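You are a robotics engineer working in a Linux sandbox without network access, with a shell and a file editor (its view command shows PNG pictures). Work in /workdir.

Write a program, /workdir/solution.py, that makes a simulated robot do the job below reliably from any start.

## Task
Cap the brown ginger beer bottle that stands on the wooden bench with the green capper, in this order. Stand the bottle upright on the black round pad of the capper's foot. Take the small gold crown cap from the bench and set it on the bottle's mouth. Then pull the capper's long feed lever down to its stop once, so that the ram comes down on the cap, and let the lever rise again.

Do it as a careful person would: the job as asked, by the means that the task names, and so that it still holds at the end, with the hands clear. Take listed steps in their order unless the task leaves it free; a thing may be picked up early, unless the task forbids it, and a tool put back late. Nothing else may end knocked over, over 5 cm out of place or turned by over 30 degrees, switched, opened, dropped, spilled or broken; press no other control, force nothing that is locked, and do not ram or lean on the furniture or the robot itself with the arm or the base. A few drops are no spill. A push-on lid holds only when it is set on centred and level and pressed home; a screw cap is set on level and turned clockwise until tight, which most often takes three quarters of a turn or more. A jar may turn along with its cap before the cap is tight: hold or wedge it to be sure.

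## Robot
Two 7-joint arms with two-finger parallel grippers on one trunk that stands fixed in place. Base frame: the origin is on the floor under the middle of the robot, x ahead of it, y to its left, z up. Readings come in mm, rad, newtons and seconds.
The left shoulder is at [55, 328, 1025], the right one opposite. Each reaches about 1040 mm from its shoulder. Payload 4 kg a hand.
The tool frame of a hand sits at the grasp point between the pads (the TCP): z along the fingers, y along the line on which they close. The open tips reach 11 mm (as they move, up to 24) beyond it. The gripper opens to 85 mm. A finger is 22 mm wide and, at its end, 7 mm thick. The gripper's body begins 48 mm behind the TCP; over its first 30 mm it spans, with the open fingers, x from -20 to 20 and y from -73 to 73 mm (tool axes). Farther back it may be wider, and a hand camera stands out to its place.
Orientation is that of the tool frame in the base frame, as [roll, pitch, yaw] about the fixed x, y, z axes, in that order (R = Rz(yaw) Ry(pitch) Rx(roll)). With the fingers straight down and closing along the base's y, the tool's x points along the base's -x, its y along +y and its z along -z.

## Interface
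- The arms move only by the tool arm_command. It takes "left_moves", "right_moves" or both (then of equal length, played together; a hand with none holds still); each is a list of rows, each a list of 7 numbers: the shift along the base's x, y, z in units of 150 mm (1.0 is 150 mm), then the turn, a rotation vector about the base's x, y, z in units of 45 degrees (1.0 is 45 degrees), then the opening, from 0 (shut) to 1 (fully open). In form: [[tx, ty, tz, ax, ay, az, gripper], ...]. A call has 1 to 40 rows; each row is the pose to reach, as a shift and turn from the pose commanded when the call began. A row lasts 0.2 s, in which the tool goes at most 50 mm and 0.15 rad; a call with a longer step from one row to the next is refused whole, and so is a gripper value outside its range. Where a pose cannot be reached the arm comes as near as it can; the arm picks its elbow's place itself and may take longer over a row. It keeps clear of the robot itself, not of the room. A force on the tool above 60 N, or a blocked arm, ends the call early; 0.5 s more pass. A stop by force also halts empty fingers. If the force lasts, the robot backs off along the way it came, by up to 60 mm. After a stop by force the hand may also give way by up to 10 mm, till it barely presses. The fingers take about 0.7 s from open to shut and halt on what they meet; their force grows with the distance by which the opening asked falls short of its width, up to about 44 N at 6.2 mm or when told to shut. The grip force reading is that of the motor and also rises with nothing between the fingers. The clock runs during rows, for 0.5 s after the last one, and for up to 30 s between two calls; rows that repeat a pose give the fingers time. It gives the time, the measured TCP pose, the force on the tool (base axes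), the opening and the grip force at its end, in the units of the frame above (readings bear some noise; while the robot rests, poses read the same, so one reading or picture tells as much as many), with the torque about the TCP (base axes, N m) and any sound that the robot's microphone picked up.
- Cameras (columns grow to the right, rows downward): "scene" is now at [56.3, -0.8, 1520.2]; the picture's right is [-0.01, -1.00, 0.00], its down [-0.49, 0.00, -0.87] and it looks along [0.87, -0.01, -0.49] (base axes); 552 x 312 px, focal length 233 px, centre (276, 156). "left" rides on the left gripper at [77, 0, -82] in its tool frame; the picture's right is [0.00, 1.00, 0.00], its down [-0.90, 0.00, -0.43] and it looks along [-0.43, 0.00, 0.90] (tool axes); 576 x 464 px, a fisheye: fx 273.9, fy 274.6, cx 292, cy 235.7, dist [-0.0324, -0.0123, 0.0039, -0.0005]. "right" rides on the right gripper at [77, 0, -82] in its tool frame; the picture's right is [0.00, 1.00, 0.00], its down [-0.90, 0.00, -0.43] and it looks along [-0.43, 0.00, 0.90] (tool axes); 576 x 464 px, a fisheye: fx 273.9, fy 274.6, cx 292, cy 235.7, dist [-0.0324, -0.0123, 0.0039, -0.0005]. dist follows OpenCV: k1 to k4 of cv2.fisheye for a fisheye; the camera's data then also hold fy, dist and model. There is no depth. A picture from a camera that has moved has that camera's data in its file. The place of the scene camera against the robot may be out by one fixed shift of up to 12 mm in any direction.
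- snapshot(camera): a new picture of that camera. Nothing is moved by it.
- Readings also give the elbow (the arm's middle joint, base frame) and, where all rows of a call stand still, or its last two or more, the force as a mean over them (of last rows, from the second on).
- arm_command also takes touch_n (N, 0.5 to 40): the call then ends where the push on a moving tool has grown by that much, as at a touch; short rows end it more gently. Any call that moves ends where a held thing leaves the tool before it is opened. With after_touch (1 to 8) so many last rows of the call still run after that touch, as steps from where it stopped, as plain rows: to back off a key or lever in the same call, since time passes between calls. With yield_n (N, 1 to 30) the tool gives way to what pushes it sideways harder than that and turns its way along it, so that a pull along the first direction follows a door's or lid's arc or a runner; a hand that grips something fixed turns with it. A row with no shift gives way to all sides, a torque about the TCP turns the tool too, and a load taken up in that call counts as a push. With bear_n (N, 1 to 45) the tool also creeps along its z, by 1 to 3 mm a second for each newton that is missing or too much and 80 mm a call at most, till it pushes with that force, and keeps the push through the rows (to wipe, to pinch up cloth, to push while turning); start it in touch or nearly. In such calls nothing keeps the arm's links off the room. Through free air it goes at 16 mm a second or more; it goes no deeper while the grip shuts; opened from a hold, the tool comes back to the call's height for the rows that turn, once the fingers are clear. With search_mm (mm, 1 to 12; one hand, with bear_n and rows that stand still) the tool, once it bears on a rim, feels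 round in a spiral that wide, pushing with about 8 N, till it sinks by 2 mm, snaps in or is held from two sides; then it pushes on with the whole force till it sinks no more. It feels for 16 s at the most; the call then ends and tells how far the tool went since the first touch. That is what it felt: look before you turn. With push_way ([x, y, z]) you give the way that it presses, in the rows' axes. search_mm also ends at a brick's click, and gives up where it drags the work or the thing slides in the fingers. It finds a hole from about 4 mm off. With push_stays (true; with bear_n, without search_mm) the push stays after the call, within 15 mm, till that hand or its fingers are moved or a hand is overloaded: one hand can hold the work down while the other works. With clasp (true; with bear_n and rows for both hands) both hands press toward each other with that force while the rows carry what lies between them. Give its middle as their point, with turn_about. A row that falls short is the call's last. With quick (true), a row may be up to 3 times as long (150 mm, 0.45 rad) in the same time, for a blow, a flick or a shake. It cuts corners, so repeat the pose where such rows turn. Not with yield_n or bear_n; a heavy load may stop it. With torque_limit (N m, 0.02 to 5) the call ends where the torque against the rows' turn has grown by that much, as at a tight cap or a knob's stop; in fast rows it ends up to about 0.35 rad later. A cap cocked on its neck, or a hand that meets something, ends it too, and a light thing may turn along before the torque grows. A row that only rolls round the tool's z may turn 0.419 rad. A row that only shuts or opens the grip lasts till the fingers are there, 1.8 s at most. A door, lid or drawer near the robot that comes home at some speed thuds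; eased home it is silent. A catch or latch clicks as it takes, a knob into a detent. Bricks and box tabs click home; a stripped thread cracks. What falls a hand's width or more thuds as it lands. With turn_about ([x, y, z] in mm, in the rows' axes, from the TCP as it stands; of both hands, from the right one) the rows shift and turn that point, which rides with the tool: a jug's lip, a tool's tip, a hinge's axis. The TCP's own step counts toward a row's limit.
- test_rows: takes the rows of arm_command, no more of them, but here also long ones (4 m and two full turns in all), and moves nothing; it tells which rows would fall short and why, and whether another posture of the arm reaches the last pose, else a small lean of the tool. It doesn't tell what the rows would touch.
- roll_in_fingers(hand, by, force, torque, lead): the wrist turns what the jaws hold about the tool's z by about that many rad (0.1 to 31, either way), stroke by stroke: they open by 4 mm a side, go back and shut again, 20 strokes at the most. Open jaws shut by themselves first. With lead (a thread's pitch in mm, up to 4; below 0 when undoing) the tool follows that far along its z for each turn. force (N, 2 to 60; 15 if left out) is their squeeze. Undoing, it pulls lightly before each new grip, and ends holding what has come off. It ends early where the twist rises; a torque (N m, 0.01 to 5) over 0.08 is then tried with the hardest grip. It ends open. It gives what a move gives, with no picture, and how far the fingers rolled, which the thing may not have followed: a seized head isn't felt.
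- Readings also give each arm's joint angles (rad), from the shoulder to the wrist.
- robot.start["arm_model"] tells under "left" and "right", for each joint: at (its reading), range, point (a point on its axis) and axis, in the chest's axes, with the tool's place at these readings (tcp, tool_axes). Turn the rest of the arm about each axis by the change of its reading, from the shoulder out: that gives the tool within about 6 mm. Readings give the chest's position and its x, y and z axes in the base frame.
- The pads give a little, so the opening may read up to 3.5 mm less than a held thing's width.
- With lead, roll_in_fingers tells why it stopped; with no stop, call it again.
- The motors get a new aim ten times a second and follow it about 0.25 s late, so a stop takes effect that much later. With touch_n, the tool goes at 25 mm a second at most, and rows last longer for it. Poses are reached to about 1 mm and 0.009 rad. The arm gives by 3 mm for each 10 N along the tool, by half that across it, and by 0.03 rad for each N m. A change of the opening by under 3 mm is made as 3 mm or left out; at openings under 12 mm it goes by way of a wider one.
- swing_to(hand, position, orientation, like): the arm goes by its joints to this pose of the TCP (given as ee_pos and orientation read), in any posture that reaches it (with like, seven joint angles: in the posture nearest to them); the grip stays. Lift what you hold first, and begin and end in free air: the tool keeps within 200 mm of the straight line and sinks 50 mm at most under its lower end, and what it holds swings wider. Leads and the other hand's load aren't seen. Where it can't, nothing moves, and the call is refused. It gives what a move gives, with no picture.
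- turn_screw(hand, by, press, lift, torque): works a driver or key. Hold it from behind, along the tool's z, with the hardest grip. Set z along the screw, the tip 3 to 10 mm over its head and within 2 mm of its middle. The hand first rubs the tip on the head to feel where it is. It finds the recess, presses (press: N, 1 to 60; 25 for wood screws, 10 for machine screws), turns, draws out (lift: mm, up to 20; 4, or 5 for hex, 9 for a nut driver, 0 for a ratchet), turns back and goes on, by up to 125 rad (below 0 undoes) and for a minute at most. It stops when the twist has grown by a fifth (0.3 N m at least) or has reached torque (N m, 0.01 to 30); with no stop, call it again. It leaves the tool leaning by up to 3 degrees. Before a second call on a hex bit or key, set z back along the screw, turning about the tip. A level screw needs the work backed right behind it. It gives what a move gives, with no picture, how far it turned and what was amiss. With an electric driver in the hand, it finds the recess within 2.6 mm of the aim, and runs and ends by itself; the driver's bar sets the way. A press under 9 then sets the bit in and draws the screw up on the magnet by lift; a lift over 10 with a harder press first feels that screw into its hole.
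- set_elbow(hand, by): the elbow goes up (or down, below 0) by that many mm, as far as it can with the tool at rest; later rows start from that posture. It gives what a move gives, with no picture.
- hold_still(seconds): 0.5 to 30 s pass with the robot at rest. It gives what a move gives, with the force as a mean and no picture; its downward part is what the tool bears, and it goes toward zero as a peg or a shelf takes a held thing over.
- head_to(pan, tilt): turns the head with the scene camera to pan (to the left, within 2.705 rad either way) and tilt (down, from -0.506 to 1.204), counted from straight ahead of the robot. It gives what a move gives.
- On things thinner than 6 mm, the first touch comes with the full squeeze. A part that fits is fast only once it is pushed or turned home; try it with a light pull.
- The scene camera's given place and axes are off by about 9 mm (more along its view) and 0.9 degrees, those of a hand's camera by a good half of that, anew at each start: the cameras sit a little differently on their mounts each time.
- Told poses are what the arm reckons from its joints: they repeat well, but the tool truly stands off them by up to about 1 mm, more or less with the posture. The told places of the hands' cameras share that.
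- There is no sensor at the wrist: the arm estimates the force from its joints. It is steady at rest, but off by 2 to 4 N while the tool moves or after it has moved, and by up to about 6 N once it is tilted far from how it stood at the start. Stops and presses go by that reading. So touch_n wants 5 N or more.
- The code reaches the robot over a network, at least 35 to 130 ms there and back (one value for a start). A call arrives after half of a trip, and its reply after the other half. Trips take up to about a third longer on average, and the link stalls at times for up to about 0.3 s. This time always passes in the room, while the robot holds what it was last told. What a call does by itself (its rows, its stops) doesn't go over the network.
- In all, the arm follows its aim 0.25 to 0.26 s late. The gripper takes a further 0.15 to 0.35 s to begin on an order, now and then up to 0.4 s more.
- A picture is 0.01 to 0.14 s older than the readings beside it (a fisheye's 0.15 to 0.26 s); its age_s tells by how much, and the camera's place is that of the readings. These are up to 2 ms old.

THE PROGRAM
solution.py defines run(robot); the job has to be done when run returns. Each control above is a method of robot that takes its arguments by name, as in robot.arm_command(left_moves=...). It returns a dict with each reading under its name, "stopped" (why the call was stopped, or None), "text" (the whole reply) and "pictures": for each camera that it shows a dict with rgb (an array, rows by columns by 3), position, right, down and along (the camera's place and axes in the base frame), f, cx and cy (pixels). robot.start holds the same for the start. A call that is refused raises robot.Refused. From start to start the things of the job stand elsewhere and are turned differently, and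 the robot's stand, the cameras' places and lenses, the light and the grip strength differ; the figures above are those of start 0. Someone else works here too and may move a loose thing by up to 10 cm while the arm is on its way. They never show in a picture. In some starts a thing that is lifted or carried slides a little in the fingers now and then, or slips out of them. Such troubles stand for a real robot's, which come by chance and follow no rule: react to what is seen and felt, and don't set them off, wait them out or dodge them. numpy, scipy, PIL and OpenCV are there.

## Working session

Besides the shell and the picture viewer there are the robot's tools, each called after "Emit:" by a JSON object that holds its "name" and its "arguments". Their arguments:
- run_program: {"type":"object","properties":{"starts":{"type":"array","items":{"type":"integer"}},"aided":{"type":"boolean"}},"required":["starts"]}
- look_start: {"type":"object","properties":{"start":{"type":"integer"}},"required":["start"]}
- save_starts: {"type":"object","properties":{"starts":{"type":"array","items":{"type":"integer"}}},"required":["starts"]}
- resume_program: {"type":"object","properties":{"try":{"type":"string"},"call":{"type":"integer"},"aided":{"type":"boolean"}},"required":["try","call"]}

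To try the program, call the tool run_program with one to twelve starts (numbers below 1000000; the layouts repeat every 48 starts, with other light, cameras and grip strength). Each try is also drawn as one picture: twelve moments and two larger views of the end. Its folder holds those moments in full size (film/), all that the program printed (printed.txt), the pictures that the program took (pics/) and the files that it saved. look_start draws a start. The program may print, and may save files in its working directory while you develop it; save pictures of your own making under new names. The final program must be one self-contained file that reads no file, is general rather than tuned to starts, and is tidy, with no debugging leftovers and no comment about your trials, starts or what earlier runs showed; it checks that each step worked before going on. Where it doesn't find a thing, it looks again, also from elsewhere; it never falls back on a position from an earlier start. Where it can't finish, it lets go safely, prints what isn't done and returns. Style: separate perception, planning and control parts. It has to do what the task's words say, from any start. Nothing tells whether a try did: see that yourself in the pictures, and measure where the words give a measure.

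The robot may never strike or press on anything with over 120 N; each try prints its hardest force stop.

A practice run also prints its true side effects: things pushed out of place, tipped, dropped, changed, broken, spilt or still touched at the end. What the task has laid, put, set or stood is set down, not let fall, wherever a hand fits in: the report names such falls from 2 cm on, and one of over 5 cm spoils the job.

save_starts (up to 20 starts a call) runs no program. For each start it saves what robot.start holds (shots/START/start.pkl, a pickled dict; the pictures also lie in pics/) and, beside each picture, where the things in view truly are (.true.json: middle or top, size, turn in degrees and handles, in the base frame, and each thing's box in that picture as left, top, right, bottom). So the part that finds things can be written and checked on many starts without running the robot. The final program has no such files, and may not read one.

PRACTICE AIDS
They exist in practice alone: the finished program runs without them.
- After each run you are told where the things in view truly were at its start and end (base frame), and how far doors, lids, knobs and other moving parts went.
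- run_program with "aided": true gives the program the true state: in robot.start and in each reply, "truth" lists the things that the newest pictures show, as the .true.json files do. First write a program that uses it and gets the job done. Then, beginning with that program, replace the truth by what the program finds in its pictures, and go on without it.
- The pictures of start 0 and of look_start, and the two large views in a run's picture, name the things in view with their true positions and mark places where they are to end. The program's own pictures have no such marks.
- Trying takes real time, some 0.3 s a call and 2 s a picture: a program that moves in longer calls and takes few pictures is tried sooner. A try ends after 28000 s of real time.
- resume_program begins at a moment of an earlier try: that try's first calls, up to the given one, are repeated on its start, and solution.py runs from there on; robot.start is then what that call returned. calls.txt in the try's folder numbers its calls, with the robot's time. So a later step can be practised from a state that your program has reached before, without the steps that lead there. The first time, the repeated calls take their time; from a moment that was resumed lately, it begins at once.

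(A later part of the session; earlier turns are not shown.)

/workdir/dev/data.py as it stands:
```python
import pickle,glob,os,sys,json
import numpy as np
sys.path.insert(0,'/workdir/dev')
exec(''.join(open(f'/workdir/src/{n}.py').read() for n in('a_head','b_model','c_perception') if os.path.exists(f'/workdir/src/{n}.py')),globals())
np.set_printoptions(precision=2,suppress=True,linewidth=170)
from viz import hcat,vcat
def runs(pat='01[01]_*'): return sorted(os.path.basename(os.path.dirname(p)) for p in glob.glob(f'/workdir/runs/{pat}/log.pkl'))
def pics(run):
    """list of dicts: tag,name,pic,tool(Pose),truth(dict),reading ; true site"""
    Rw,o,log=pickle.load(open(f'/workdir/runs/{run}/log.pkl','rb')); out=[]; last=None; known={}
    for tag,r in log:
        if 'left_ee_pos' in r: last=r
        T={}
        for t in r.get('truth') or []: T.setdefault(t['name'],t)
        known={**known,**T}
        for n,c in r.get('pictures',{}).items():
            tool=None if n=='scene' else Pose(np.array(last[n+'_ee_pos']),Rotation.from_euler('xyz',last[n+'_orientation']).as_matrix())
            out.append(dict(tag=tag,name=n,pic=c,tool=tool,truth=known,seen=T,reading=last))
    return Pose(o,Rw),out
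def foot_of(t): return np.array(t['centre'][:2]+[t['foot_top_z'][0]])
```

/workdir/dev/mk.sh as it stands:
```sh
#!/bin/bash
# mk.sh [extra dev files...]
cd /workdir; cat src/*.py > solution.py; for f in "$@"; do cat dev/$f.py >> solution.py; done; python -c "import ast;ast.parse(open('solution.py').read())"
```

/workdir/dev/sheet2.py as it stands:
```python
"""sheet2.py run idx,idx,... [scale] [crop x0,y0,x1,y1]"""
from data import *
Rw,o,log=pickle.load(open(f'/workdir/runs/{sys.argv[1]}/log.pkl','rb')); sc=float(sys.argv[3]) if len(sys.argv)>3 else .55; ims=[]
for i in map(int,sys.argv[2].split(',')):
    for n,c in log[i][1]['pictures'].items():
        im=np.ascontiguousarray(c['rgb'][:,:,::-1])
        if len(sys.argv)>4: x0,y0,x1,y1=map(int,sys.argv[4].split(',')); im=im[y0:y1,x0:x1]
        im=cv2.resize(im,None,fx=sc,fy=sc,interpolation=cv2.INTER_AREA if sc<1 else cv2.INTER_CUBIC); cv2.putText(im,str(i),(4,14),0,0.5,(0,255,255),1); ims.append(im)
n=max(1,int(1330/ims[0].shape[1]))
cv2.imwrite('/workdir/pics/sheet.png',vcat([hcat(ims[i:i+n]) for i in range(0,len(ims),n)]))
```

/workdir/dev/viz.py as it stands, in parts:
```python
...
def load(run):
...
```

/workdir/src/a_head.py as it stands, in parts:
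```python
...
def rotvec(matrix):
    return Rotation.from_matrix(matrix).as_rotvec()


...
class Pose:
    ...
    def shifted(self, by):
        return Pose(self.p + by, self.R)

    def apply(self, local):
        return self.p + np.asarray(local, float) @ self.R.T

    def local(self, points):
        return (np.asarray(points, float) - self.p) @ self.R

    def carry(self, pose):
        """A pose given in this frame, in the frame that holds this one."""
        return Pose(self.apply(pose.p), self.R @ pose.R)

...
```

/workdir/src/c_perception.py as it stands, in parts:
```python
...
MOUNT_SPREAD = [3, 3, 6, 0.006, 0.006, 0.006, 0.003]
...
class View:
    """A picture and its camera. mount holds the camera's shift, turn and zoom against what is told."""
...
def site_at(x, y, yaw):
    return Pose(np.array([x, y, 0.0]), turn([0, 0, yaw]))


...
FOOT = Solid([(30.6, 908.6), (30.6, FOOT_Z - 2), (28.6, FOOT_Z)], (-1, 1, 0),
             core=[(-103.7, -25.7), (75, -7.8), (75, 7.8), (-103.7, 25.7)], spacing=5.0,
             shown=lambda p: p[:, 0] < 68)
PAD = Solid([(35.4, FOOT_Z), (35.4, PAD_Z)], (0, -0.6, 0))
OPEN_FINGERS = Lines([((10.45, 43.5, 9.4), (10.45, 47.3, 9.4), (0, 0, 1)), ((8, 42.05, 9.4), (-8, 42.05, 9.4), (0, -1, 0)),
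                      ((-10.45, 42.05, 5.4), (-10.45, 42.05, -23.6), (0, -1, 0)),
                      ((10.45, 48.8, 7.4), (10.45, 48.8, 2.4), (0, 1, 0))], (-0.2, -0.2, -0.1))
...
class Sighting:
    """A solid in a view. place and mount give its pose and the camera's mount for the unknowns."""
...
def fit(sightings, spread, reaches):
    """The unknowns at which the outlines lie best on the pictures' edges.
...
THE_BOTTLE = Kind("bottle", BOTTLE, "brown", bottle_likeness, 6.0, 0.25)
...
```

Emit:
{"name": "run_program", "arguments": {"starts": [98,107,117], "aided": true}}

```text
start 98: the program ran to its end; ended at 371 s after 192 calls; force stops 0; side effects: none; picture: runs/020_start98/film.png
truly, at the start (base frame, mm): ginger beer bottle middle [499.0, 272.0, 1011.0], turned -165.0 degrees; bottle capper foot top [651.0, 255.0, 923.0], turned -45.0 degrees; crown cap middle [589.0, 71.0, 908.0], turned -85.0 degrees; left ginger beer bottle's neck top [499.0, 272.0, 1111.0], turned -165.0 degrees; bottle capper lever middle [676.0, 234.0, 1378.0], turned to -0.0 degrees (shut 0.0, open 85.0); jam jar middle [399.0, -344.0, 1209.0], turned -159.0 degrees; jam jar middle [470.0, -274.0, 1209.0], turned -179.0 degrees; jam jar middle [327.0, -421.0, 1209.0], turned -143.0 degrees; jam jar middle [469.0, -424.0, 1209.0], turned -118.0 degrees; jam jar middle [538.0, -351.0, 1209.0], turned -85.0 degrees; fruit press plate middle [332.0, 516.0, 1250.0], slid to 0.0 (shut 0.0, open 172.0); jam jar middle [396.0, -494.0, 1209.0], turned -113.0 degrees; storage jar middle [471.0, -297.0, 1550.0], turned -139.0 degrees; capper ram middle [651.0, 255.0, 1232.0], slid to -0.0 (shut 0.0, open 50.0); berry bowl middle [636.0, 523.0, 926.0], turned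 -135.0 degrees; strawberry middle [655.0, 502.0, 924.0], turned -45.0 degrees
truly, at the end (base frame, mm): ginger beer bottle middle [649.0, 253.0, 1029.0], turned 165.0 degrees; bottle capper foot top [651.0, 255.0, 923.0], turned -45.0 degrees; crown cap middle [-49497.0, -76650.0, -99996.0], turned -163.0 degrees; left ginger beer bottle's neck top [649.0, 253.0, 1129.0], turned 165.0 degrees; bottle capper lever middle [676.0, 234.0, 1378.0], turned to -0.0 degrees (shut 0.0, open 85.0); pickle jar middle [753.0, 425.0, 1549.0], turned -84.0 degrees; hops jar clip middle [641.0, 480.0, 1591.0], turned to -0.0 degrees (shut 0.0, open 80.0); pickle jar middle [823.0, 353.0, 1549.0], turned -5.0 degrees; capper ram middle [651.0, 255.0, 1232.0], slid to 0.0 (shut 0.0, open 50.0); storage jar middle [680.0, 515.0, 1562.0], turned -47.0 degrees; hops jar lid middle [680.0, 515.0, 1634.0], turned to -0.0 degrees (shut 0.0, open 125.0); pickle jar middle [894.0, 278.0, 1549.0], turned -21.0 degrees; yeast jar clip middle [549.0, 575.0, 1591.0], turned to -0.0 degrees (shut 0.0, open 80.0); storage jar middle [589.0, 608.0, 1562.0], turned -50.0 degrees; yeast jar lid middle [589.0, 608.0, 1634.0], turned to -0.0 degrees (shut 0.0, open 125.0); fruit press crank middle [298.0, 482.0, 1312.0], turned to 0.0 degrees (shut 0.0, open 360.0)
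truly, parts that move: bottle capper lever turns from 0 (shut) to 85 (open) degrees: -0 at the start, -0 to 54.8 on the way, -0 at the end; fruit press plate slides from 0 (shut) to 172 (open) mm: 0 at the start, 0 to 0 on the way, 0 at the end; capper ram slides from 0 (shut) to 50 (open) mm: -0 at the start, -0 to 32.2 on the way, 0 at the end; can crusher ram slides from 0 (shut) to 115 (open) mm: -0 at the start, -0 to -0 on the way, -0 at the end; fruit press crank turns from 0 (shut) to 360 (open) degrees: 0 at the start, 0 to 0 on the way, 0 at the end; can crusher lever turns from 0 (shut) to 85 (open) degrees: -0 at the start, -0 to -0 on the way, -0 at the end; hops jar clip turns from 0 (shut) to 80 (open) degrees: -0 at the start, -0 to -0 on the way, -0 at the end; hops jar lid turns from 0 (shut) to 125 (open) degrees: -0 at the start, -0 to -0 on the way, -0 at the end
Sr56 Br44 [15]w59.2 [33]stood [-0.   0.8] [-2.8  0. ] Dflipr29 [41]w34.0 Cr27 MOVED[62] cap [-174.  -86.  908.] -> [-217.   -4.  908.] tilt 180 hand 145 Cr27 Dflipr29 -> flip [71]w34.0 Dflipr29 MOVED[92] cap [-217.   -4.  908.] -> [-216.    7.  908.] tilt 0 hand 95 Dflipr29 [96]w32.6 MOVED[113] cap [-216.    7.  908.] -> [-217.  131.  908.] tilt 180 hand 183 Cr27 Cr27 Dflipr29 [127]w32.6 Cr27 MOVED[148] cap [-217.  131.  908.] -> [-217.    1.  908.] tilt 0 hand 164 Cr27 [153]w31.8 [173]capped (array([  1.,   2., 104.]), 0) Ll33a [188]pulled [-90. -20. 180.] a54.9 11@50.3 11@52.1 17@52.7 14@54.4 23@54.6 30@54.7 36@54.8 
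[192] Done: the bottle stands capped on the pad. 
 t=371.2

start 107: the program ran to its end; ended at 156 s after 56 calls; force stops 0; side effects: none; picture: runs/020_start107/film.png
truly, at the start (base frame, mm): ginger beer bottle middle [462.0, -515.0, 1011.0], turned 55.0 degrees; bottle capper foot top [290.0, -686.0, 923.0], turned -135.0 degrees; crown cap middle [8.0, -742.0, 908.0], turned -71.0 degrees; left ginger beer bottle's neck top [462.0, -515.0, 1111.0], turned 55.0 degrees; bottle capper lever middle [270.0, -712.0, 1378.0], turned to -0.0 degrees (shut 0.0, open 85.0); fruit press plate middle [552.0, -368.0, 1250.0], slid to 0.0 (shut 0.0, open 172.0); fruit press crank middle [517.0, -334.0, 1312.0], turned to 0.0 degrees (shut 0.0, open 360.0); strawberry middle [541.0, -654.0, 925.0], turned 137.0 degrees; berry bowl middle [559.0, -672.0, 926.0], turned 135.0 degrees; strawberry middle [538.0, -690.0, 924.0], turned -135.0 degrees
truly, at the end (base frame, mm): ginger beer bottle middle [289.0, -685.0, 1029.0], turned 30.0 degrees; bottle capper foot top [290.0, -686.0, 923.0], turned -135.0 degrees; crown cap middle [8.0, -742.0, 908.0], turned -71.0 degrees; left ginger beer bottle's neck top [289.0, -685.0, 1129.0], turned 30.0 degrees; bottle capper lever middle [270.0, -712.0, 1378.0], turned to -0.0 degrees (shut 0.0, open 85.0); can crusher ram middle [21.0, -898.0, 1166.0], slid to -0.0 (shut 0.0, open 115.0); jam jar middle [-239.0, -505.0, 1209.0], turned 91.0 degrees; capper ram middle [290.0, -686.0, 1232.0], slid to -0.0 (shut 0.0, open 50.0); jam jar middle [-316.0, -574.0, 1209.0], turned -175.0 degrees; jam jar middle [-309.0, -434.0, 1209.0], turned 111.0 degrees; food tin middle [-240.0, -504.0, 895.0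], turned 128.0 degrees; jam jar middle [-389.0, -504.0, 1209.0], turned 152.0 degrees; food tin middle [-315.0, -578.0, 895.0], turned 102.0 degrees
truly, parts that move: bottle capper lever turns from 0 (shut) to 85 (open) degrees: -0 at the start, -0 to -0 on the way, -0 at the end; fruit press plate slides from 0 (shut) to 172 (open) mm: 0 at the start, 0 to 0 on the way, 0 at the end; fruit press crank turns from 0 (shut) to 360 (open) degrees: 0 at the start, 0 to 0 on the way, 0 at the end; malt jar clip turns from 0 (shut) to 80 (open) degrees: -0 at the start, -0 to -0 on the way, -0 at the end; yeast jar clip turns from 0 (shut) to 80 (open) degrees: -0 at the start, -0 to -0 on the way, -0 at the end; yeast jar lid turns from 0 (shut) to 125 (open) degrees: -0 at the start, -0 to -0 on the way, -0 at the end; hops jar clip turns from 0 (shut) to 80 (open) degrees: -0 at the start, -0 to -0 on the way, -0 at the end; hops jar lid turns from 0 (shut) to 125 (open) degrees: -0 at the start, -0 to -0 on the way, -0 at the end
Sr44 Br33 [23]w59.1 [44]stood [ 0.2 -0.1] [-1.4 -0. ] Vr68 Vr67 Vr67 Traceback (most recent call last):
  File "solution.py", line 1968, in run
    try: globals().get('HOOK',lambda job:job.run())(job)
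         ~~~~~~~~~~~~~~~~~~~~~~~~~~~~~~~~~~~~~~~~~~^^^^^
  File "solution.py", line 1979, in HOOK
    try: job.flip_cap(job.come_to(THE_CAP))
                      ~~~~~~~~~~~^^^^^^^^^
  File "solution.py", line 1689, in come_to
    raise Setback(f"no hand can get at the {kind.name}")
<run_path>.Setback: no hand can get at the cap
 t=156.0

start 117: the program ran to its end; ended at 111 s after 52 calls; force stops 0; side effects: none; picture: runs/020_start117/film.png
truly, at the start (base frame, mm): ginger beer bottle middle [581.0, -146.0, 1011.0], turned 83.0 degrees; bottle capper foot top [590.0, -330.0, 923.0], turned -90.0 degrees; crown cap middle [438.0, -302.0, 908.0], turned 153.0 degrees; left ginger beer bottle's neck top [581.0, -146.0, 1111.0], turned 83.0 degrees; bottle capper lever middle [594.0, -363.0, 1378.0], turned to -0.0 degrees (shut 0.0, open 85.0); gingham jar cover middle [448.0, 367.0, 906.0], its own corners [[531.0, 445.0, 906.0], [374.0, 450.0, 906.0], [366.0, 293.0, 906.0], [524.0, 288.0, 906.0]], 100% lying open; capper ram middle [590.0, -330.0, 1232.0], slid to -0.0 (shut 0.0, open 50.0); fruit press plate middle [550.0, 80.0, 1250.0], slid to 0.0 (shut 0.0, open 172.0); fruit press crank middle [502.0, 80.0, 1312.0], turned to 0.0 degrees (shut 0.0, open 360.0); ice cream maker lid middle [697.0, 470.0, 1073.0], turned to -0.0 degrees (shut 0.0, open 100.0); gingham jar cover middle [448.0, 607.0, 905.0], its own corners [[524.0, 692.0, 906.0], [367.0, 683.0, 906.0], [373.0, 526.0, 906.0], [531.0, 535.0, 906.0]], 100% lying open; can crusher ram middle [550.0, -670.0, 1166.0], slid to -0.0 (shut 0.0, open 115.0); ice cream maker middle [696.0, 470.0, 986.0], turned -90.0 degrees; food tin middle [86.0, -576.0, 895.0],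 turned 173.0 degrees
truly, at the end (base frame, mm): ginger beer bottle middle [587.0, -326.0, 1029.0], turned 64.0 degrees; bottle capper foot top [590.0, -330.0, 923.0], turned -90.0 degrees; crown cap middle [438.0, -302.0, 908.0], turned 151.0 degrees; left ginger beer bottle's neck top [587.0, -326.0, 1129.0], turned 64.0 degrees; bottle capper lever middle [594.0, -363.0, 1378.0], turned to -0.0 degrees (shut 0.0, open 85.0); capper ram middle [590.0, -330.0, 1232.0], slid to -0.0 (shut 0.0, open 50.0); can crusher lever middle [554.0, -703.0, 1346.0], turned to -0.0 degrees (shut 0.0, open 85.0); can crusher ram middle [550.0, -670.0, 1166.0], slid to -0.0 (shut 0.0, open 115.0); strawberry middle [745.0, -130.0, 925.0], turned -178.0 degrees; strawberry middle [768.0, -158.0, 924.0], turned -90.0 degrees; pickle jar middle [779.0, -486.0, 1549.0], turned -66.0 degrees; berry bowl middle [770.0, -130.0, 926.0], turned -180.0 degrees; strawberry middle [766.0, -106.0, 923.0], turned 92.0 degrees; strawberry middle [794.0, -131.0, 926.0], turned 0.0 degrees
truly, parts that move: bottle capper lever turns from 0 (shut) to 85 (open) degrees: -0 at the start, -0 to -0 on the way, -0 at the end; capper ram slides from 0 (shut) to 50 (open) mm: -0 at the start, -0 to -0 on the way, -0 at the end; fruit press plate slides from 0 (shut) to 172 (open) mm: 0 at the start, 0 to 0 on the way, 0 at the end; fruit press crank turns from 0 (shut) to 360 (open) degrees: 0 at the start, 0 to 0 on the way, 0 at the end; ice cream maker lid turns from 0 (shut) to 100 (open) degrees: -0 at the start, -0 to -0 on the way, -0 at the end; can crusher ram slides from 0 (shut) to 115 (open) mm: -0 at the start, -0 to -0 on the way, -0 at the end; can crusher lever turns from 0 (shut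) to 85 (open) degrees: -0 at the start, -0 to -0 on the way, -0 at the end
Sl30 Bl33a [22]w58.8 [40]stood [ 1.4 -1.5] [-3.  4.] Dslidel22 Traceback (most recent call last):
  File "solution.py", line 1968, in run
    try: globals().get('HOOK',lambda job:job.run())(job)
         ~~~~~~~~~~~~~~~~~~~~~~~~~~~~~~~~~~~~~~~~~~^^^^^
  File "solution.py", line 1979, in HOOK
    try: job.flip_cap(job.come_to(THE_CAP))
         ~~~~~~~~~~~~^^^^^^^^^^^^^^^^^^^^^^
  File "solution.py", line 1807, in flip_cap
    hold = self.take(THE_CAP, plan)
  File "solution.py", line 1954, in take
    spy=s.driver.robot; n=spy.n; hold=Job.take(s,kind,plan); spy.say(f'[{n}]w{hold.width}'); return hold
                                      ~~~~~~~~^^^^^^^^^^^^^
  File "solution.py", line 1739, in take
    raise Setback(f"the fingers closed to {width:.0f} mm, not on the {kind.name}")
<run_path>.Setback: the fingers closed to 34 mm, not on the cap
 t=111.2
```

```bash
cd /workdir/dev; python lg.py 020_start117 0 41 | grep -v "follow\|carry_bottle<" | cut -c1-170; cat > t_site2.py <<'EOF'
from data import *
for run in runs('01[3-9]_*')+runs('02*'):
    Rw,o,log=pickle.load(open(f'/workdir/runs/{run}/log.pkl','rb')); S=Pose(o,Rw)
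    p,R,M=pickle.load(open(f'/workdir/runs/{run}/mounts.pkl','rb'))
    print(run[1:3]+'/'+run[9:],S.local(p)[:2].round(1),round(np.degrees(rotvec(R@Rw.T)[2]),1),end=' | ')
EOF
python t_site2.py
```

```text
0 start                             l t0.0 p[-216.4  664.9 1129.7] F[0. 0. 0.] w85.2 n0
1 head_to:find_site                 l t2.0 p[-216.4  664.9 1129.7] F[ 0. -0.  0.] w85.2 n0
5 arm_command:survey<come_to        l t20.3 p[-196.8  176.6 1244.3] F[ 1. -1.  0.] w85.2 n3
6 snapshot:survey<come_to            tle[  -9.  184. 1011.]t0 cap[-152.   28.  908.]t0
7 arm_command:survey<come_to        l t22.9 p[-238.   219.2 1187.9] F[ 2. -2.  0.] w85.2 n10
8 snapshot:survey<come_to            tle[  -9.  184. 1011.]t0 cap[-152.   28.  908.]t0
9 arm_command:survey<come_to        l t25.6 p[-187.   169.4 1228.4] F[ 2. -1. -1.] w85.2 n10
10 snapshot:survey<come_to            tle[  -9.  184. 1011.]t0 cap[-152.   28.  908.]t0
20 snapshot:come_to<fetch             tle[  -9.  184. 1011.]t0 cap[-152.   28.  908.]t0
21 arm_command:come_to<fetch         l t63.7 p[-70.4 201.9 998.8] F[ 3. -0. -0.] w85.2 n15
22 snapshot:come_to<fetch             tle[  -9.  184. 1011.]t0 cap[-152.   28.  908.]t0
23 arm_command:take<take             l t67.2 p[ -9.9 184.7 993.7] F[ 1.  0. -1.] w85.2 n14
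24 arm_command:take<take             l t69.0 p[-10.1 184.5 993.8] F[ 1.  0. -2.] w58.8 n1
25 snapshot:watch<stand_bottle        tle[  -9.  184. 1011.]t0 in[17.  0. -2.] cap[-152.   28.  908.]t0
26 arm_command:stand_bottle<stand_botl t70.6 p[  -9.9  184.6 1019.7] F[ 2.  1. -6.] w58.8 n5
27 snapshot:watch<stand_bottle        tle[  -8.  184. 1037.]t1 in[17.  0. -2.] cap[-152.   28.  908.]t0
29 snapshot:watch<carry_bottle        tle[  -9.  183. 1036.]t0 in[17.  0. -2.] cap[-152.   28.  908.]t0
31 snapshot:watch<carry_bottle        tle[ -64.   49. 1036.]t1 in[16.  0. -2.] cap[-152.   28.  908.]t0
33 snapshot:watch<carry_bottle        tle[  -2.    5. 1037.]t0 in[16.  0. -1.] cap[-152.   28.  908.]t0
34 arm_command:stand_bottle<stand_botl t84.4 p[  -3.1    6.3 1013.4] F[ 3. -0. -3.] w58.8 n13 STOP  the force on the tool changed b
35 arm_command:stand_bottle<stand_botl t85.9 p[  -3.6    5.2 1013.2] F[ 2.  0. -2.] w58.8 n9 STOP  the force on the tool changed b
36 arm_command:open_hand<stand_bottlel t87.6 p[  -3.6    5.2 1013.3] F[ 3. -1. -0.] w85.2 n1
37 arm_command:stand_bottle<stand_botl t89.6 p[ -58.2   45.1 1017.2] F[ 3. -1. -3.] w85.2 n7
38 snapshot:stand_bottle<stand_bottle tle[  -3.    4. 1029.]t0 cap[-152.   28.  908.]t0
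39 arm_command:stand_bottle<stand_botl t92.0 p[ -72.9   55.3 1118.8] F[ 4.  1. -1.] w85.2 n9
40 snapshot:stand_bottle<stand_bottle tle[  -3.    4. 1029.]t0 cap[-152.   28.  908.]t0
41 arm_command:arrive<arrive         l t95.9 p[ -72.9   55.3 1118.5] F[ 4.  0. -1.] w44.5 n1
13/1 [-0.5  0. ] 0.0 | 13/11 [ 0.2 -1.1] -0.2 | 13/18 [ 0.2 -0.1] -0.2 | 13/21 [-0.9 -1.5] -0.5 | 13/24 [ 1.  -0.2] -0.1 | 13/29 [-1.2  0.6] 0.0 | 13/32 [1.6 3.3] 0.1 | 13/33 [1.7 1.3] -0.0 | 15/1 [-0.4  0.1] -0.0 | 15/18 [0.3 0.3] -0.2 | 15/21 [1.  0.1] -0.0 | 15/49 [-1.4 -1.1] -0.2 | 15/50 [-0.2  0.5] 0.1 | 15/53 [0.5 0.9] 0.2 | 16/53 [0.2 0.9] 0.1 | 17/10 [0.6 1.9] -0.0 | 17/13 [-1.2  1.3] 0.2 | 17/3 [0.3 0.3] -0.0 | 17/4 [-0.7  0.4] 0.1 | 17/7 [-1.8  0.8] 0.1 | 17/9 [-1.8 -0.3] 0.1 | 19/10 [-1.3 -0.4] -0.2 | 19/3 [0.1 0.3] -0.0 | 19/4 [-0.7  0.2] 0.1 | 19/9 [-2.  -0.3] 0.1 | 20/107 [-0.8  0.8] -0.1 | 20/117 [-1.7  3.5] -0.5 | 20/98 [-3.1 -0. ] 0.2 | 
```

```bash
cd /workdir/dev; cat > t_site3.py <<'EOF'
from data import *
np.set_printoptions(precision=1)
def cal(views,extra,site,fix=False):
    place=lambda x: site.carry(site_at(*x[7:10])); mount=lambda x:x[:7]
    s=[Sighting(v,FOOT,place,v.green,mount,10) for v in views+extra]+[Sighting(v,OPEN_FINGERS,lambda x,v=v:v.tool,None,mount,11) for v in views]+[Sighting(v,PAD,place,None,mount,12) for v in views]
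    x,sh=fit(s,MOUNT_SPREAD+([1e-3,1e-3,1e-6] if fix else [15,15,0.05])+[0.3,0.3,0.3],(22,14,7,3,2.5)); return x,sh
E=[]
for run in ['013_start32','013_start33','013_start21','019_start9','020_start117','020_start98','017_start10','017_start7','015_start49','015_start1','019_start3']:
    S,P=pics(run); sv=[p for p in P if 'survey' in p['tag']][:3]; h=sv[0]['name']
    V=[View(p['pic']) for p in sv]; post=[View(p['pic']) for p in P if p['tag'].startswith('snapshot:stand_bottle') and p['name']==h][:2]
    x,sh=cal(V,[],S); x2,sh2=cal(V,post,S); x3,sh3=cal(V,[],S,True)
    print(run[1:3]+'/'+run[9:],x[7:9],x2[7:9],np.round(sh2[3:5],2)*100,'mount',x[:3],x[3:7]*1000,'fixed',x3[:3],x3[3:7]*1000,x[10:],round(np.mean(sh),2),round(np.mean(sh3),2))
EOF
python t_site3.py; python sheet2.py 020_start117 6,8,10,22,38,40 0.75
```

```text
13/32 [1.6 3.3] [1.2 3.1] [63. 87.] mount [-0.6  0.1  5.7] [-3.1 -1.2 -0.6 -0.2] fixed [-1.9 -0.   5.8] [-4.8  9.4 -4.1 -0.1] [ 0.   0.1 -0.1] 0.93 0.86
13/33 [1.7 1.3] [1.5 1.5] [62. 84.] mount [2.5 0.8 8.8] [-1.   4.5  1.3 -1.3] fixed [1.9 0.8 8.9] [-1.2  9.4  0.2 -1.8] [-0.1  0.1 -0.1] 0.94 0.93
13/21 [1.  0.2] [ 0.7 -0.1] [47. 76.] mount [-0.4 -1.2 -7.4] [ 8.8 -3.9 -3.6 -1.7] fixed [-0.4 -1.3 -7.3] [ 7.6 -3.3 -3.6 -2.2] [0.  0.1 0. ] 0.94 0.94
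19/9 [-2.  -0.3] [-2.1 -0.3] [70. 64.] mount [2.6 1.7 7.3] [ 5.7  2.7  4.1 -2.5] fixed [2.4 1.9 7. ] [ 7.3  4.4  4.1 -0.3] [-0.1  0.  -0.3] 0.92 0.92
20/117 [-1.7  3.5] [-1.7  3.1] [ 3. 39.] mount [ 6.3 -1.3  3.8] [ 4.2 -4.5 -6.5 -3.8] fixed [ 4.9 -1.8  3.4] [ -0.2   4.7 -12.2  -0.2] [-0.4  0.  -0.3] 0.91 0.81
20/98 [-3.1 -0. ] [-2.9 -0.2] [56. 74.] mount [-0.8 -1.4 -1.6] [ 0.9  3.9  4.7 -2.4] fixed [-1.1 -1.3 -1.9] [2.2 6.8 4.4 0.1] [-0.2  0.  -0.3] 0.92 0.92
17/10 [-1.3 -0.4] [-1.3 -0.3] [47. 63.] mount [-2.4  2.1  3.8] [-1.6  7.6  0.9 -1.4] fixed [-2.3  2.2  3.6] [-0.5  6.6  0.   0.3] [-0.1  0.1 -0.1] 0.95 0.95
17/7 [-1.8  0.8] [-1.8  0.9] [47. 57.] mount [-4.7  3.2 -7.8] [-2.2 -4.8  1.7 -3.1] fixed [-5.1  3.4 -8.1] [-0.  -2.   1.4 -0.5] [-0.1  0.1 -0.2] 0.93 0.93
15/49 [-1.4 -1.1] [-1.3 -1.3] [49. 78.] mount [-3.1 -2.   5.7] [ 5.6  0.6  5.9 -2.5] fixed [-2.7 -1.9  5.4] [ 7.5 -2.8  5.8  0.1] [-0.1 -0.1 -0.2] 0.91 0.91
15/1 [-0.4  0.1] [-0.5  0.3] [55. 84.] mount [3.5 1.4 7.5] [10.4  0.2 -3.6 -1.5] fixed [3.5 1.4 7.4] [11.   0.7 -3.7 -0.9] [ 0.   0.1 -0. ] 0.91 0.91
19/3 [0.1 0.3] [0.  0.2] [58. 75.] mount [0.4 3.  4. ] [ 4.7 -2.8  0.3 -1.8] fixed [0.3 3.  4. ] [ 4.5 -1.8 -0.2 -1.8] [-0.  -0.  -0.2] 0.93 0.93
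```

View /workdir/pics/sheet.png

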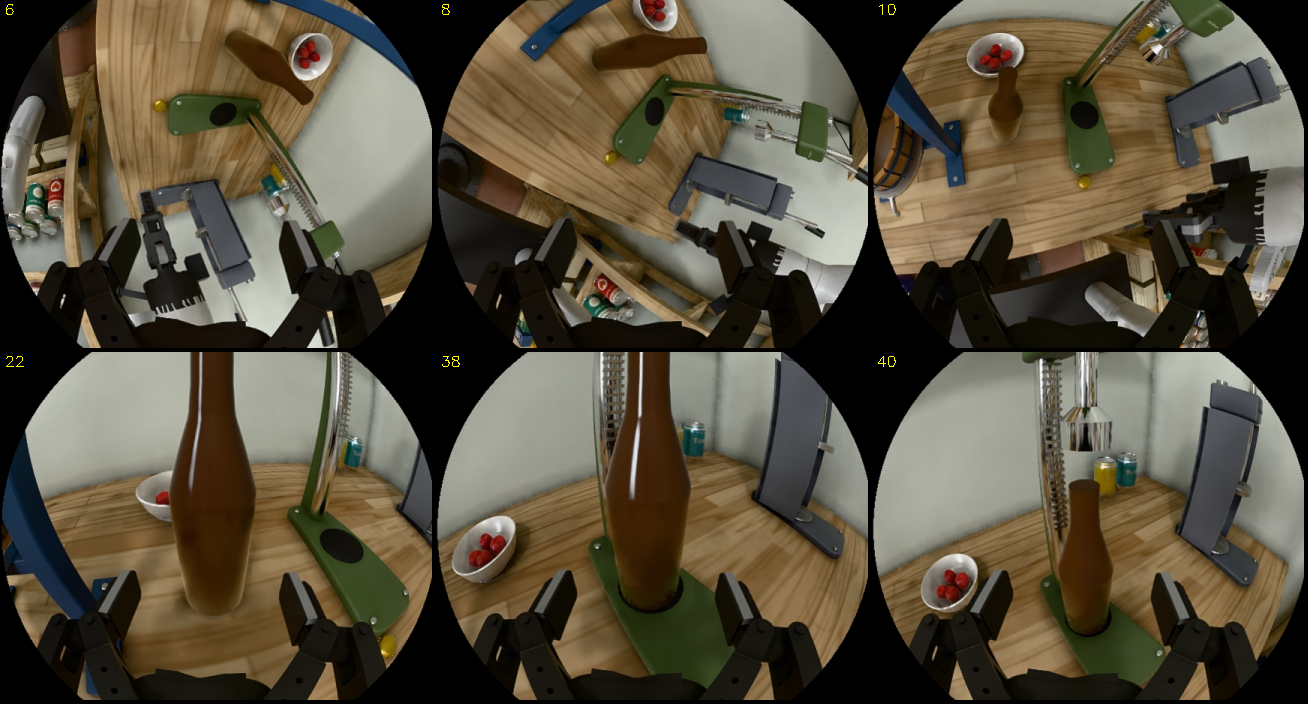

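```bash
cd /workdir; cat > dev/x_off.py <<'EOF'

def HOOK(job):
    globals()['PAD_TOLERANCE']=20.0
    t={t['name']:t for t in job.start['truth']}['ginger beer bottle']
    off=np.array({411:[-8,0,0],544:[0,9,0],444:[8,-8,0]}[round(t['centre'][0])],float)
    take0=job.take
    def take(kind,plan):
        hold=take0(kind,plan)
        if kind is THE_BOTTLE:
            S=job.driver.robot.site; shift=S.apply(off)-job.world.site.p
            for n in('over','down','out','clear'): hold.keys[n]=hold.keys[n].shifted(shift)
        return hold
    job.take=take; job.run()
EOF
dev/mk.sh spy x_off
```

```text
(no output)
```

Emit:
{"name": "run_program", "arguments": {"starts": [97,110,128], "aided": true}}

```text
start 97: the program ran to its end; ended at 471 s after 232 calls; force stops 0; side effects: crown cap tipped; crown cap on the floor; crown cap was dropped, not set down; picture: runs/021_start97/film.png
truly, at the start (base frame, mm): ginger beer bottle middle [411.0, -59.0, 1011.0], turned -173.0 degrees; bottle capper foot top [590.0, -330.0, 923.0], turned -90.0 degrees; left ginger beer bottle's neck top [411.0, -59.0, 1111.0], turned -173.0 degrees; bottle capper lever middle [594.0, -363.0, 1378.0], turned to -0.0 degrees (shut 0.0, open 85.0); gingham jar cover middle [448.0, 367.0, 906.0], its own corners [[531.0, 445.0, 906.0], [374.0, 450.0, 906.0], [366.0, 293.0, 906.0], [524.0, 288.0, 906.0]], 100% lying open; capper ram middle [590.0, -330.0, 1232.0], slid to -0.0 (shut 0.0, open 50.0); ice cream maker switch middle [587.0, 502.0, 940.0], turned to -9.0 degrees (shut -9.0, open 9.0); fruit press plate middle [550.0, 80.0, 1250.0], slid to 0.0 (shut 0.0, open 172.0); fruit press crank middle [502.0, 80.0, 1312.0], turned to 0.0 degrees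 (shut 0.0, open 360.0); ice cream maker lid middle [697.0, 470.0, 1073.0], turned to -0.0 degrees (shut 0.0, open 100.0); gingham jar cover middle [448.0, 607.0, 905.0], its own corners [[524.0, 692.0, 906.0], [367.0, 683.0, 906.0], [373.0, 526.0, 906.0], [531.0, 535.0, 906.0]], 100% lying open; can crusher ram middle [550.0, -670.0, 1166.0], slid to -0.0 (shut 0.0, open 115.0); jam jar middle [88.0, -576.0, 1209.0], turned 136.0 degrees; ice cream maker middle [696.0, 470.0, 986.0], turned -90.0 degrees; food tin middle [86.0, -576.0, 895.0], turned 173.0 degrees
truly, at the end (base frame, mm): ginger beer bottle middle [576.0, -327.0, 1029.0], turned 144.0 degrees; bottle capper foot top [590.0, -330.0, 923.0], turned -90.0 degrees; left ginger beer bottle's neck top [576.0, -327.0, 1129.0], turned 144.0 degrees; bottle capper lever middle [594.0, -363.0, 1378.0], turned to -0.0 degrees (shut 0.0, open 85.0); ice cream maker lid middle [697.0, 470.0, 1073.0], turned to -0.0 degrees (shut 0.0, open 100.0); ice cream maker middle [696.0, 470.0, 986.0], turned -90.0 degrees; fruit press plate middle [550.0, 80.0, 1250.0], slid to 0.0 (shut 0.0, open 172.0); fruit press crank middle [502.0, 80.0, 1312.0], turned to 0.0 degrees (shut 0.0, open 360.0); gingham jar cover middle [448.0, 367.0, 906.0], its own corners [[531.0, 445.0, 906.0], [374.0, 450.0, 906.0], [366.0, 293.0, 906.0], [524.0, 288.0, 906.0]], 100% lying open; ice cream maker switch middle [587.0, 502.0, 940.0], turned to -9.0 degrees (shut -9.0, open 9.0); ice cream maker cord middle [894.0, 436.0, 946.0]; corn beaker middle [730.0, 631.0, 943.0], turned -90.0 degrees; gingham jar cover middle [448.0, 607.0, 905.0], its own corners [[524.0, 692.0, 906.0], [367.0, 683.0, 906.0], [373.0, 526.0, 906.0], [531.0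, 535.0, 906.0]], 100% lying open; capper ram middle [590.0, -330.0, 1232.0], slid to 0.0 (shut 0.0, open 50.0); strawberry middle [766.0, -106.0, 923.0], turned 92.0 degrees
truly, parts that move: bottle capper lever turns from 0 (shut) to 85 (open) degrees: -0 at the start, -0 to -0 on the way, -0 at the end; capper ram slides from 0 (shut) to 50 (open) mm: -0 at the start, -0 to -0 on the way, 0 at the end; ice cream maker switch turns from -9 (shut) to 9 (open) degrees: -9 at the start, -9 to -9 on the way, -9 at the end; fruit press plate slides from 0 (shut) to 172 (open) mm: 0 at the start, 0 to 0 on the way, 0 at the end; fruit press crank turns from 0 (shut) to 360 (open) degrees: 0 at the start, 0 to 0 on the way, 0 at the end; ice cream maker lid turns from 0 (shut) to 100 (open) degrees: -0 at the start, -0 to -0 on the way, -0 at the end; can crusher ram slides from 0 (shut) to 115 (open) mm: -0 at the start, -0 to -0 on the way, -0 at the end; can crusher lever turns from 0 (shut) to 85 (open) degrees: -0 at the start, -0 to -0 on the way, -0 at the end
Sr70 Br32 [20]w59.6 [39]stood [-12.3   1.5] [-9. -1.] Dslider55 Dslider55 Cr20 MOVED[61] cap [ -28. -188.  908.] -> [-100. -141.  908.] tilt 0 hand 161 [63]w32.5 SLID cap [-2.5 -0.2  0.2] tilt 16 
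[80] Could not set the cap on the bottle yet: it did not sink onto the mouth 
 Cr23 [91]w32.0 MOVED[112] bottle [  -9.   -1. 1029.] -> [ -14.    3. 1029.] tilt 0 hand 158 Vr28 
[119] Could not set the cap on the bottle yet: it does not sit on the mouth 
 Vl20 Vr72 Vr42 Vr31 Vr40 Vr74 Vr58 Vr63 
[161] Could not set the cap on the bottle yet: the cap is not to be seen 
 Vr88 Vr54 Vr59 Vr43 Vr74 Vr57 Vr60 
[183] Could not set the cap on the bottle yet: the cap is not to be seen 
 Vr89 Vr54 Vr48 Vr42 Vr74 Vr54 Vr59 
[208] Could not set the cap on the bottle yet: the cap is not to be seen 
 Vr89 Vr54 Vr46 Vr42 Vr74 Vr58 Vr63 
[232] Could not set the cap on the bottle yet: the cap is not to be seen 
 
[232] Not done: set the cap on the bottle; pull the lever; let the lever rise. 
 t=471.4

start 110: the program ran to its end; ended at 218 s after 104 calls; force stops 0; side effects: none; picture: runs/021_start110/film.png
truly, at the start (base frame, mm): ginger beer bottle middle [544.0, 305.0, 1011.0], turned 2.0 degrees; bottle capper foot top [686.0, 290.0, 923.0], turned -45.0 degrees; crown cap middle [651.0, -4.0, 908.0], turned -25.0 degrees; left ginger beer bottle's neck top [544.0, 305.0, 1111.0], turned 2.0 degrees; bottle capper lever middle [712.0, 270.0, 1378.0], turned to -0.0 degrees (shut 0.0, open 85.0); jam jar middle [434.0, -309.0, 1209.0], turned -159.0 degrees; jam jar middle [362.0, -385.0, 1209.0], turned -143.0 degrees; jam jar middle [505.0, -239.0, 1209.0], turned -179.0 degrees; jam jar middle [504.0, -389.0, 1209.0], turned -118.0 degrees; jam jar middle [431.0, -458.0, 1209.0], turned -113.0 degrees; jam jar middle [286.0, -457.0, 1209.0], turned -179.0 degrees; jam jar middle [574.0, -316.0, 1209.0], turned -85.0 degrees; fruit press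 plate middle [368.0, 552.0, 1250.0], slid to 0.0 (shut 0.0, open 172.0); fruit press crank middle [334.0, 517.0, 1312.0], turned to 0.0 degrees (shut 0.0, open 360.0); jam jar middle [359.0, -531.0, 1209.0], turned -131.0 degrees; storage jar middle [506.0, -261.0, 1550.0], turned -139.0 degrees
truly, at the end (base frame, mm): ginger beer bottle middle [679.0, 296.0, 1029.0], turned -28.0 degrees; bottle capper foot top [686.0, 290.0, 923.0], turned -45.0 degrees; left ginger beer bottle's neck top [679.0, 296.0, 1129.0], turned -28.0 degrees; bottle capper lever middle [712.0, 270.0, 1378.0], turned to -0.0 degrees (shut 0.0, open 85.0); jam jar middle [434.0, -309.0, 1209.0], turned -159.0 degrees; jam jar middle [362.0, -385.0, 1209.0], turned -143.0 degrees; jam jar middle [505.0, -239.0, 1209.0], turned -179.0 degrees; capper ram middle [686.0, 290.0, 1232.0], slid to 0.0 (shut 0.0, open 50.0); jam jar middle [504.0, -389.0, 1209.0], turned -118.0 degrees; jam jar middle [431.0, -458.0, 1209.0], turned -113.0 degrees; jam jar middle [286.0, -457.0, 1209.0], turned -179.0 degrees; jam jar middle [574.0, -316.0, 1209.0], turned -85.0 degrees; jam jar middle [359.0, -531.0, 1209.0], turned -131.0 degrees; can crusher ram middle [898.0, 21.0, 1166.0], slid to -0.0 (shut 0.0, open 115.0); food tin middle [431.0, -312.0, 895.0], turned -180.0 degrees; food tin middle [364.0, -383.0, 895.0], turned 180.0 degrees
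truly, parts that move: bottle capper lever turns from 0 (shut) to 85 (open) degrees: -0 at the start, -0 to 54.8 on the way, -0 at the end; fruit press plate slides from 0 (shut) to 172 (open) mm: 0 at the start, 0 to 0 on the way, 0 at the end; fruit press crank turns from 0 (shut) to 360 (open) degrees: 0 at the start, 0 to 0 on the way, 0 at the end; capper ram slides from 0 (shut) to 50 (open) mm: -0 at the start, -0 to 32.2 on the way, 0 at the end; can crusher ram slides from 0 (shut) to 115 (open) mm: -0 at the start, -0 to -0 on the way, -0 at the end; can crusher lever turns from 0 (shut) to 85 (open) degrees: -0 at the start, -0 to -0 on the way, -0 at the end; ice cream maker lid turns from 0 (shut) to 100 (open) degrees: -0 at the start, -0 to -0 on the way, -0 at the end; ice cream paddle turns from 0 (shut) to 360 (open) degrees: -0 at the start, -0 to -0 on the way, -0 at the end
Sl34 Bl35 [17]w59.6 [35]stood [0.2 8.7] [-0.7  9.2] Vl14 
[43] Could not set the cap on the bottle yet: no free way leads there 
 Cl27 Cl27 [57]w32.4 [77]capped (array([  1.,   1., 104.]), 0) Ll50 [93]pulled [-90. -20. 180.] a55.0 7@50.3 8@51.5 11@52.7 7@54.4 15@54.6 23@54.7 28@54.8 Vl84 
[104] Done: the bottle stands capped on the pad. 
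 t=217.9

start 128: the program ran to its end; ended at 226 s after 101 calls; force stops 0; side effects: none; picture: runs/021_start128/film.png
truly, at the start (base frame, mm): ginger beer bottle middle [444.0, 129.0, 1011.0], turned 91.0 degrees; bottle capper foot top [651.0, 255.0, 923.0], turned -45.0 degrees; crown cap middle [518.0, 231.0, 908.0], turned -141.0 degrees; left ginger beer bottle's neck top [444.0, 129.0, 1111.0], turned 91.0 degrees; bottle capper lever middle [676.0, 234.0, 1378.0], turned to -0.0 degrees (shut 0.0, open 85.0); jam jar middle [399.0, -344.0, 1209.0], turned -159.0 degrees; jam jar middle [470.0, -274.0, 1209.0], turned -179.0 degrees; jam jar middle [327.0, -421.0, 1209.0], turned -143.0 degrees; jam jar middle [469.0, -424.0, 1209.0], turned -118.0 degrees; jam jar middle [538.0, -351.0, 1209.0], turned -85.0 degrees; fruit press plate middle [332.0, 516.0, 1250.0], slid to 0.0 (shut 0.0, open 172.0); fruit press crank middle [298.0, 482.0, 1312.0], turned to 0.0 degrees (shut 0.0, open 360.0); jam jar middle [396.0, -494.0, 1209.0], turned -113.0 degrees; capper ram middle [651.0, 255.0, 1232.0], slid to -0.0 (shut 0.0, open 50.0); strawberry middle [619.0, 506.0, 925.0], turned -133.0 degrees; strawberry middle [616.0, 537.0, 923.0], turned 137.0 degrees
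truly, at the end (base frame, mm): ginger beer bottle middle [660.0, 256.0, 1029.0], turned 87.0 degrees; bottle capper foot top [651.0, 255.0, 923.0], turned -45.0 degrees; left ginger beer bottle's neck top [660.0, 256.0, 1129.0], turned 87.0 degrees; bottle capper lever middle [676.0, 234.0, 1378.0], turned to -0.0 degrees (shut 0.0, open 85.0); capper ram middle [651.0, 255.0, 1232.0], slid to 0.0 (shut 0.0, open 50.0); pickle jar middle [753.0, 425.0, 1549.0], turned -84.0 degrees; pickle jar middle [823.0, 353.0, 1549.0], turned -5.0 degrees; pickle jar middle [894.0, 278.0, 1549.0], turned -21.0 degrees; fruit press plate middle [332.0, 516.0, 1250.0], slid to 0.0 (shut 0.0, open 172.0); fruit press crank middle [298.0, 482.0, 1312.0], turned to 0.0 degrees (shut 0.0, open 360.0); can crusher ram middle [863.0, -14.0, 1166.0], slid to -0.0 (shut 0.0, open 115.0); strawberry middle [619.0, 506.0, 925.0], turned -133.0 degrees; jam jar middle [470.0, -274.0, 1209.0], turned -179.0 degrees; can crusher lever middle [888.0, -34.0, 1346.0], turned to -0.0 degrees (shut 0.0, open 85.0); strawberry middle [655.0, 502.0, 924.0], turned -45.0 degrees
truly, parts that move: bottle capper lever turns from 0 (shut) to 85 (open) degrees: -0 at the start, -0 to 54.8 on the way, -0 at the end; fruit press plate slides from 0 (shut) to 172 (open) mm: 0 at the start, 0 to 0 on the way, 0 at the end; fruit press crank turns from 0 (shut) to 360 (open) degrees: 0 at the start, 0 to 0 on the way, 0 at the end; capper ram slides from 0 (shut) to 50 (open) mm: -0 at the start, -0 to 32.2 on the way, 0 at the end; can crusher ram slides from 0 (shut) to 115 (open) mm: -0 at the start, -0 to -0 on the way, -0 at the end; can crusher lever turns from 0 (shut) to 85 (open) degrees: -0 at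 the start, -0 to -0 on the way, -0 at the end; rye jar clip turns from 0 (shut) to 80 (open) degrees: -0 at the start, -0 to -0 on the way, -0 at the end; rye jar lid turns from 0 (shut) to 125 (open) degrees: -0 at the start, -0 to -0 on the way, -0 at the end
Sr41 Br39 [17]w59.2 [35]stood [ 8.5 -7.5] [ 7.1 -5.7] Cr23 Cr20a [54]w34.1 [74]capped (array([  1.,   0., 104.]), 0) Ll31a [89]pulled [-90. -20. 180.] a55.0 11@47.2 10@50.2 11@51.8 13@52.7 11@54.4 17@54.6 26@54.8 Vr28 
[101] Done: the bottle stands capped on the pad. 
 t=225.6
```

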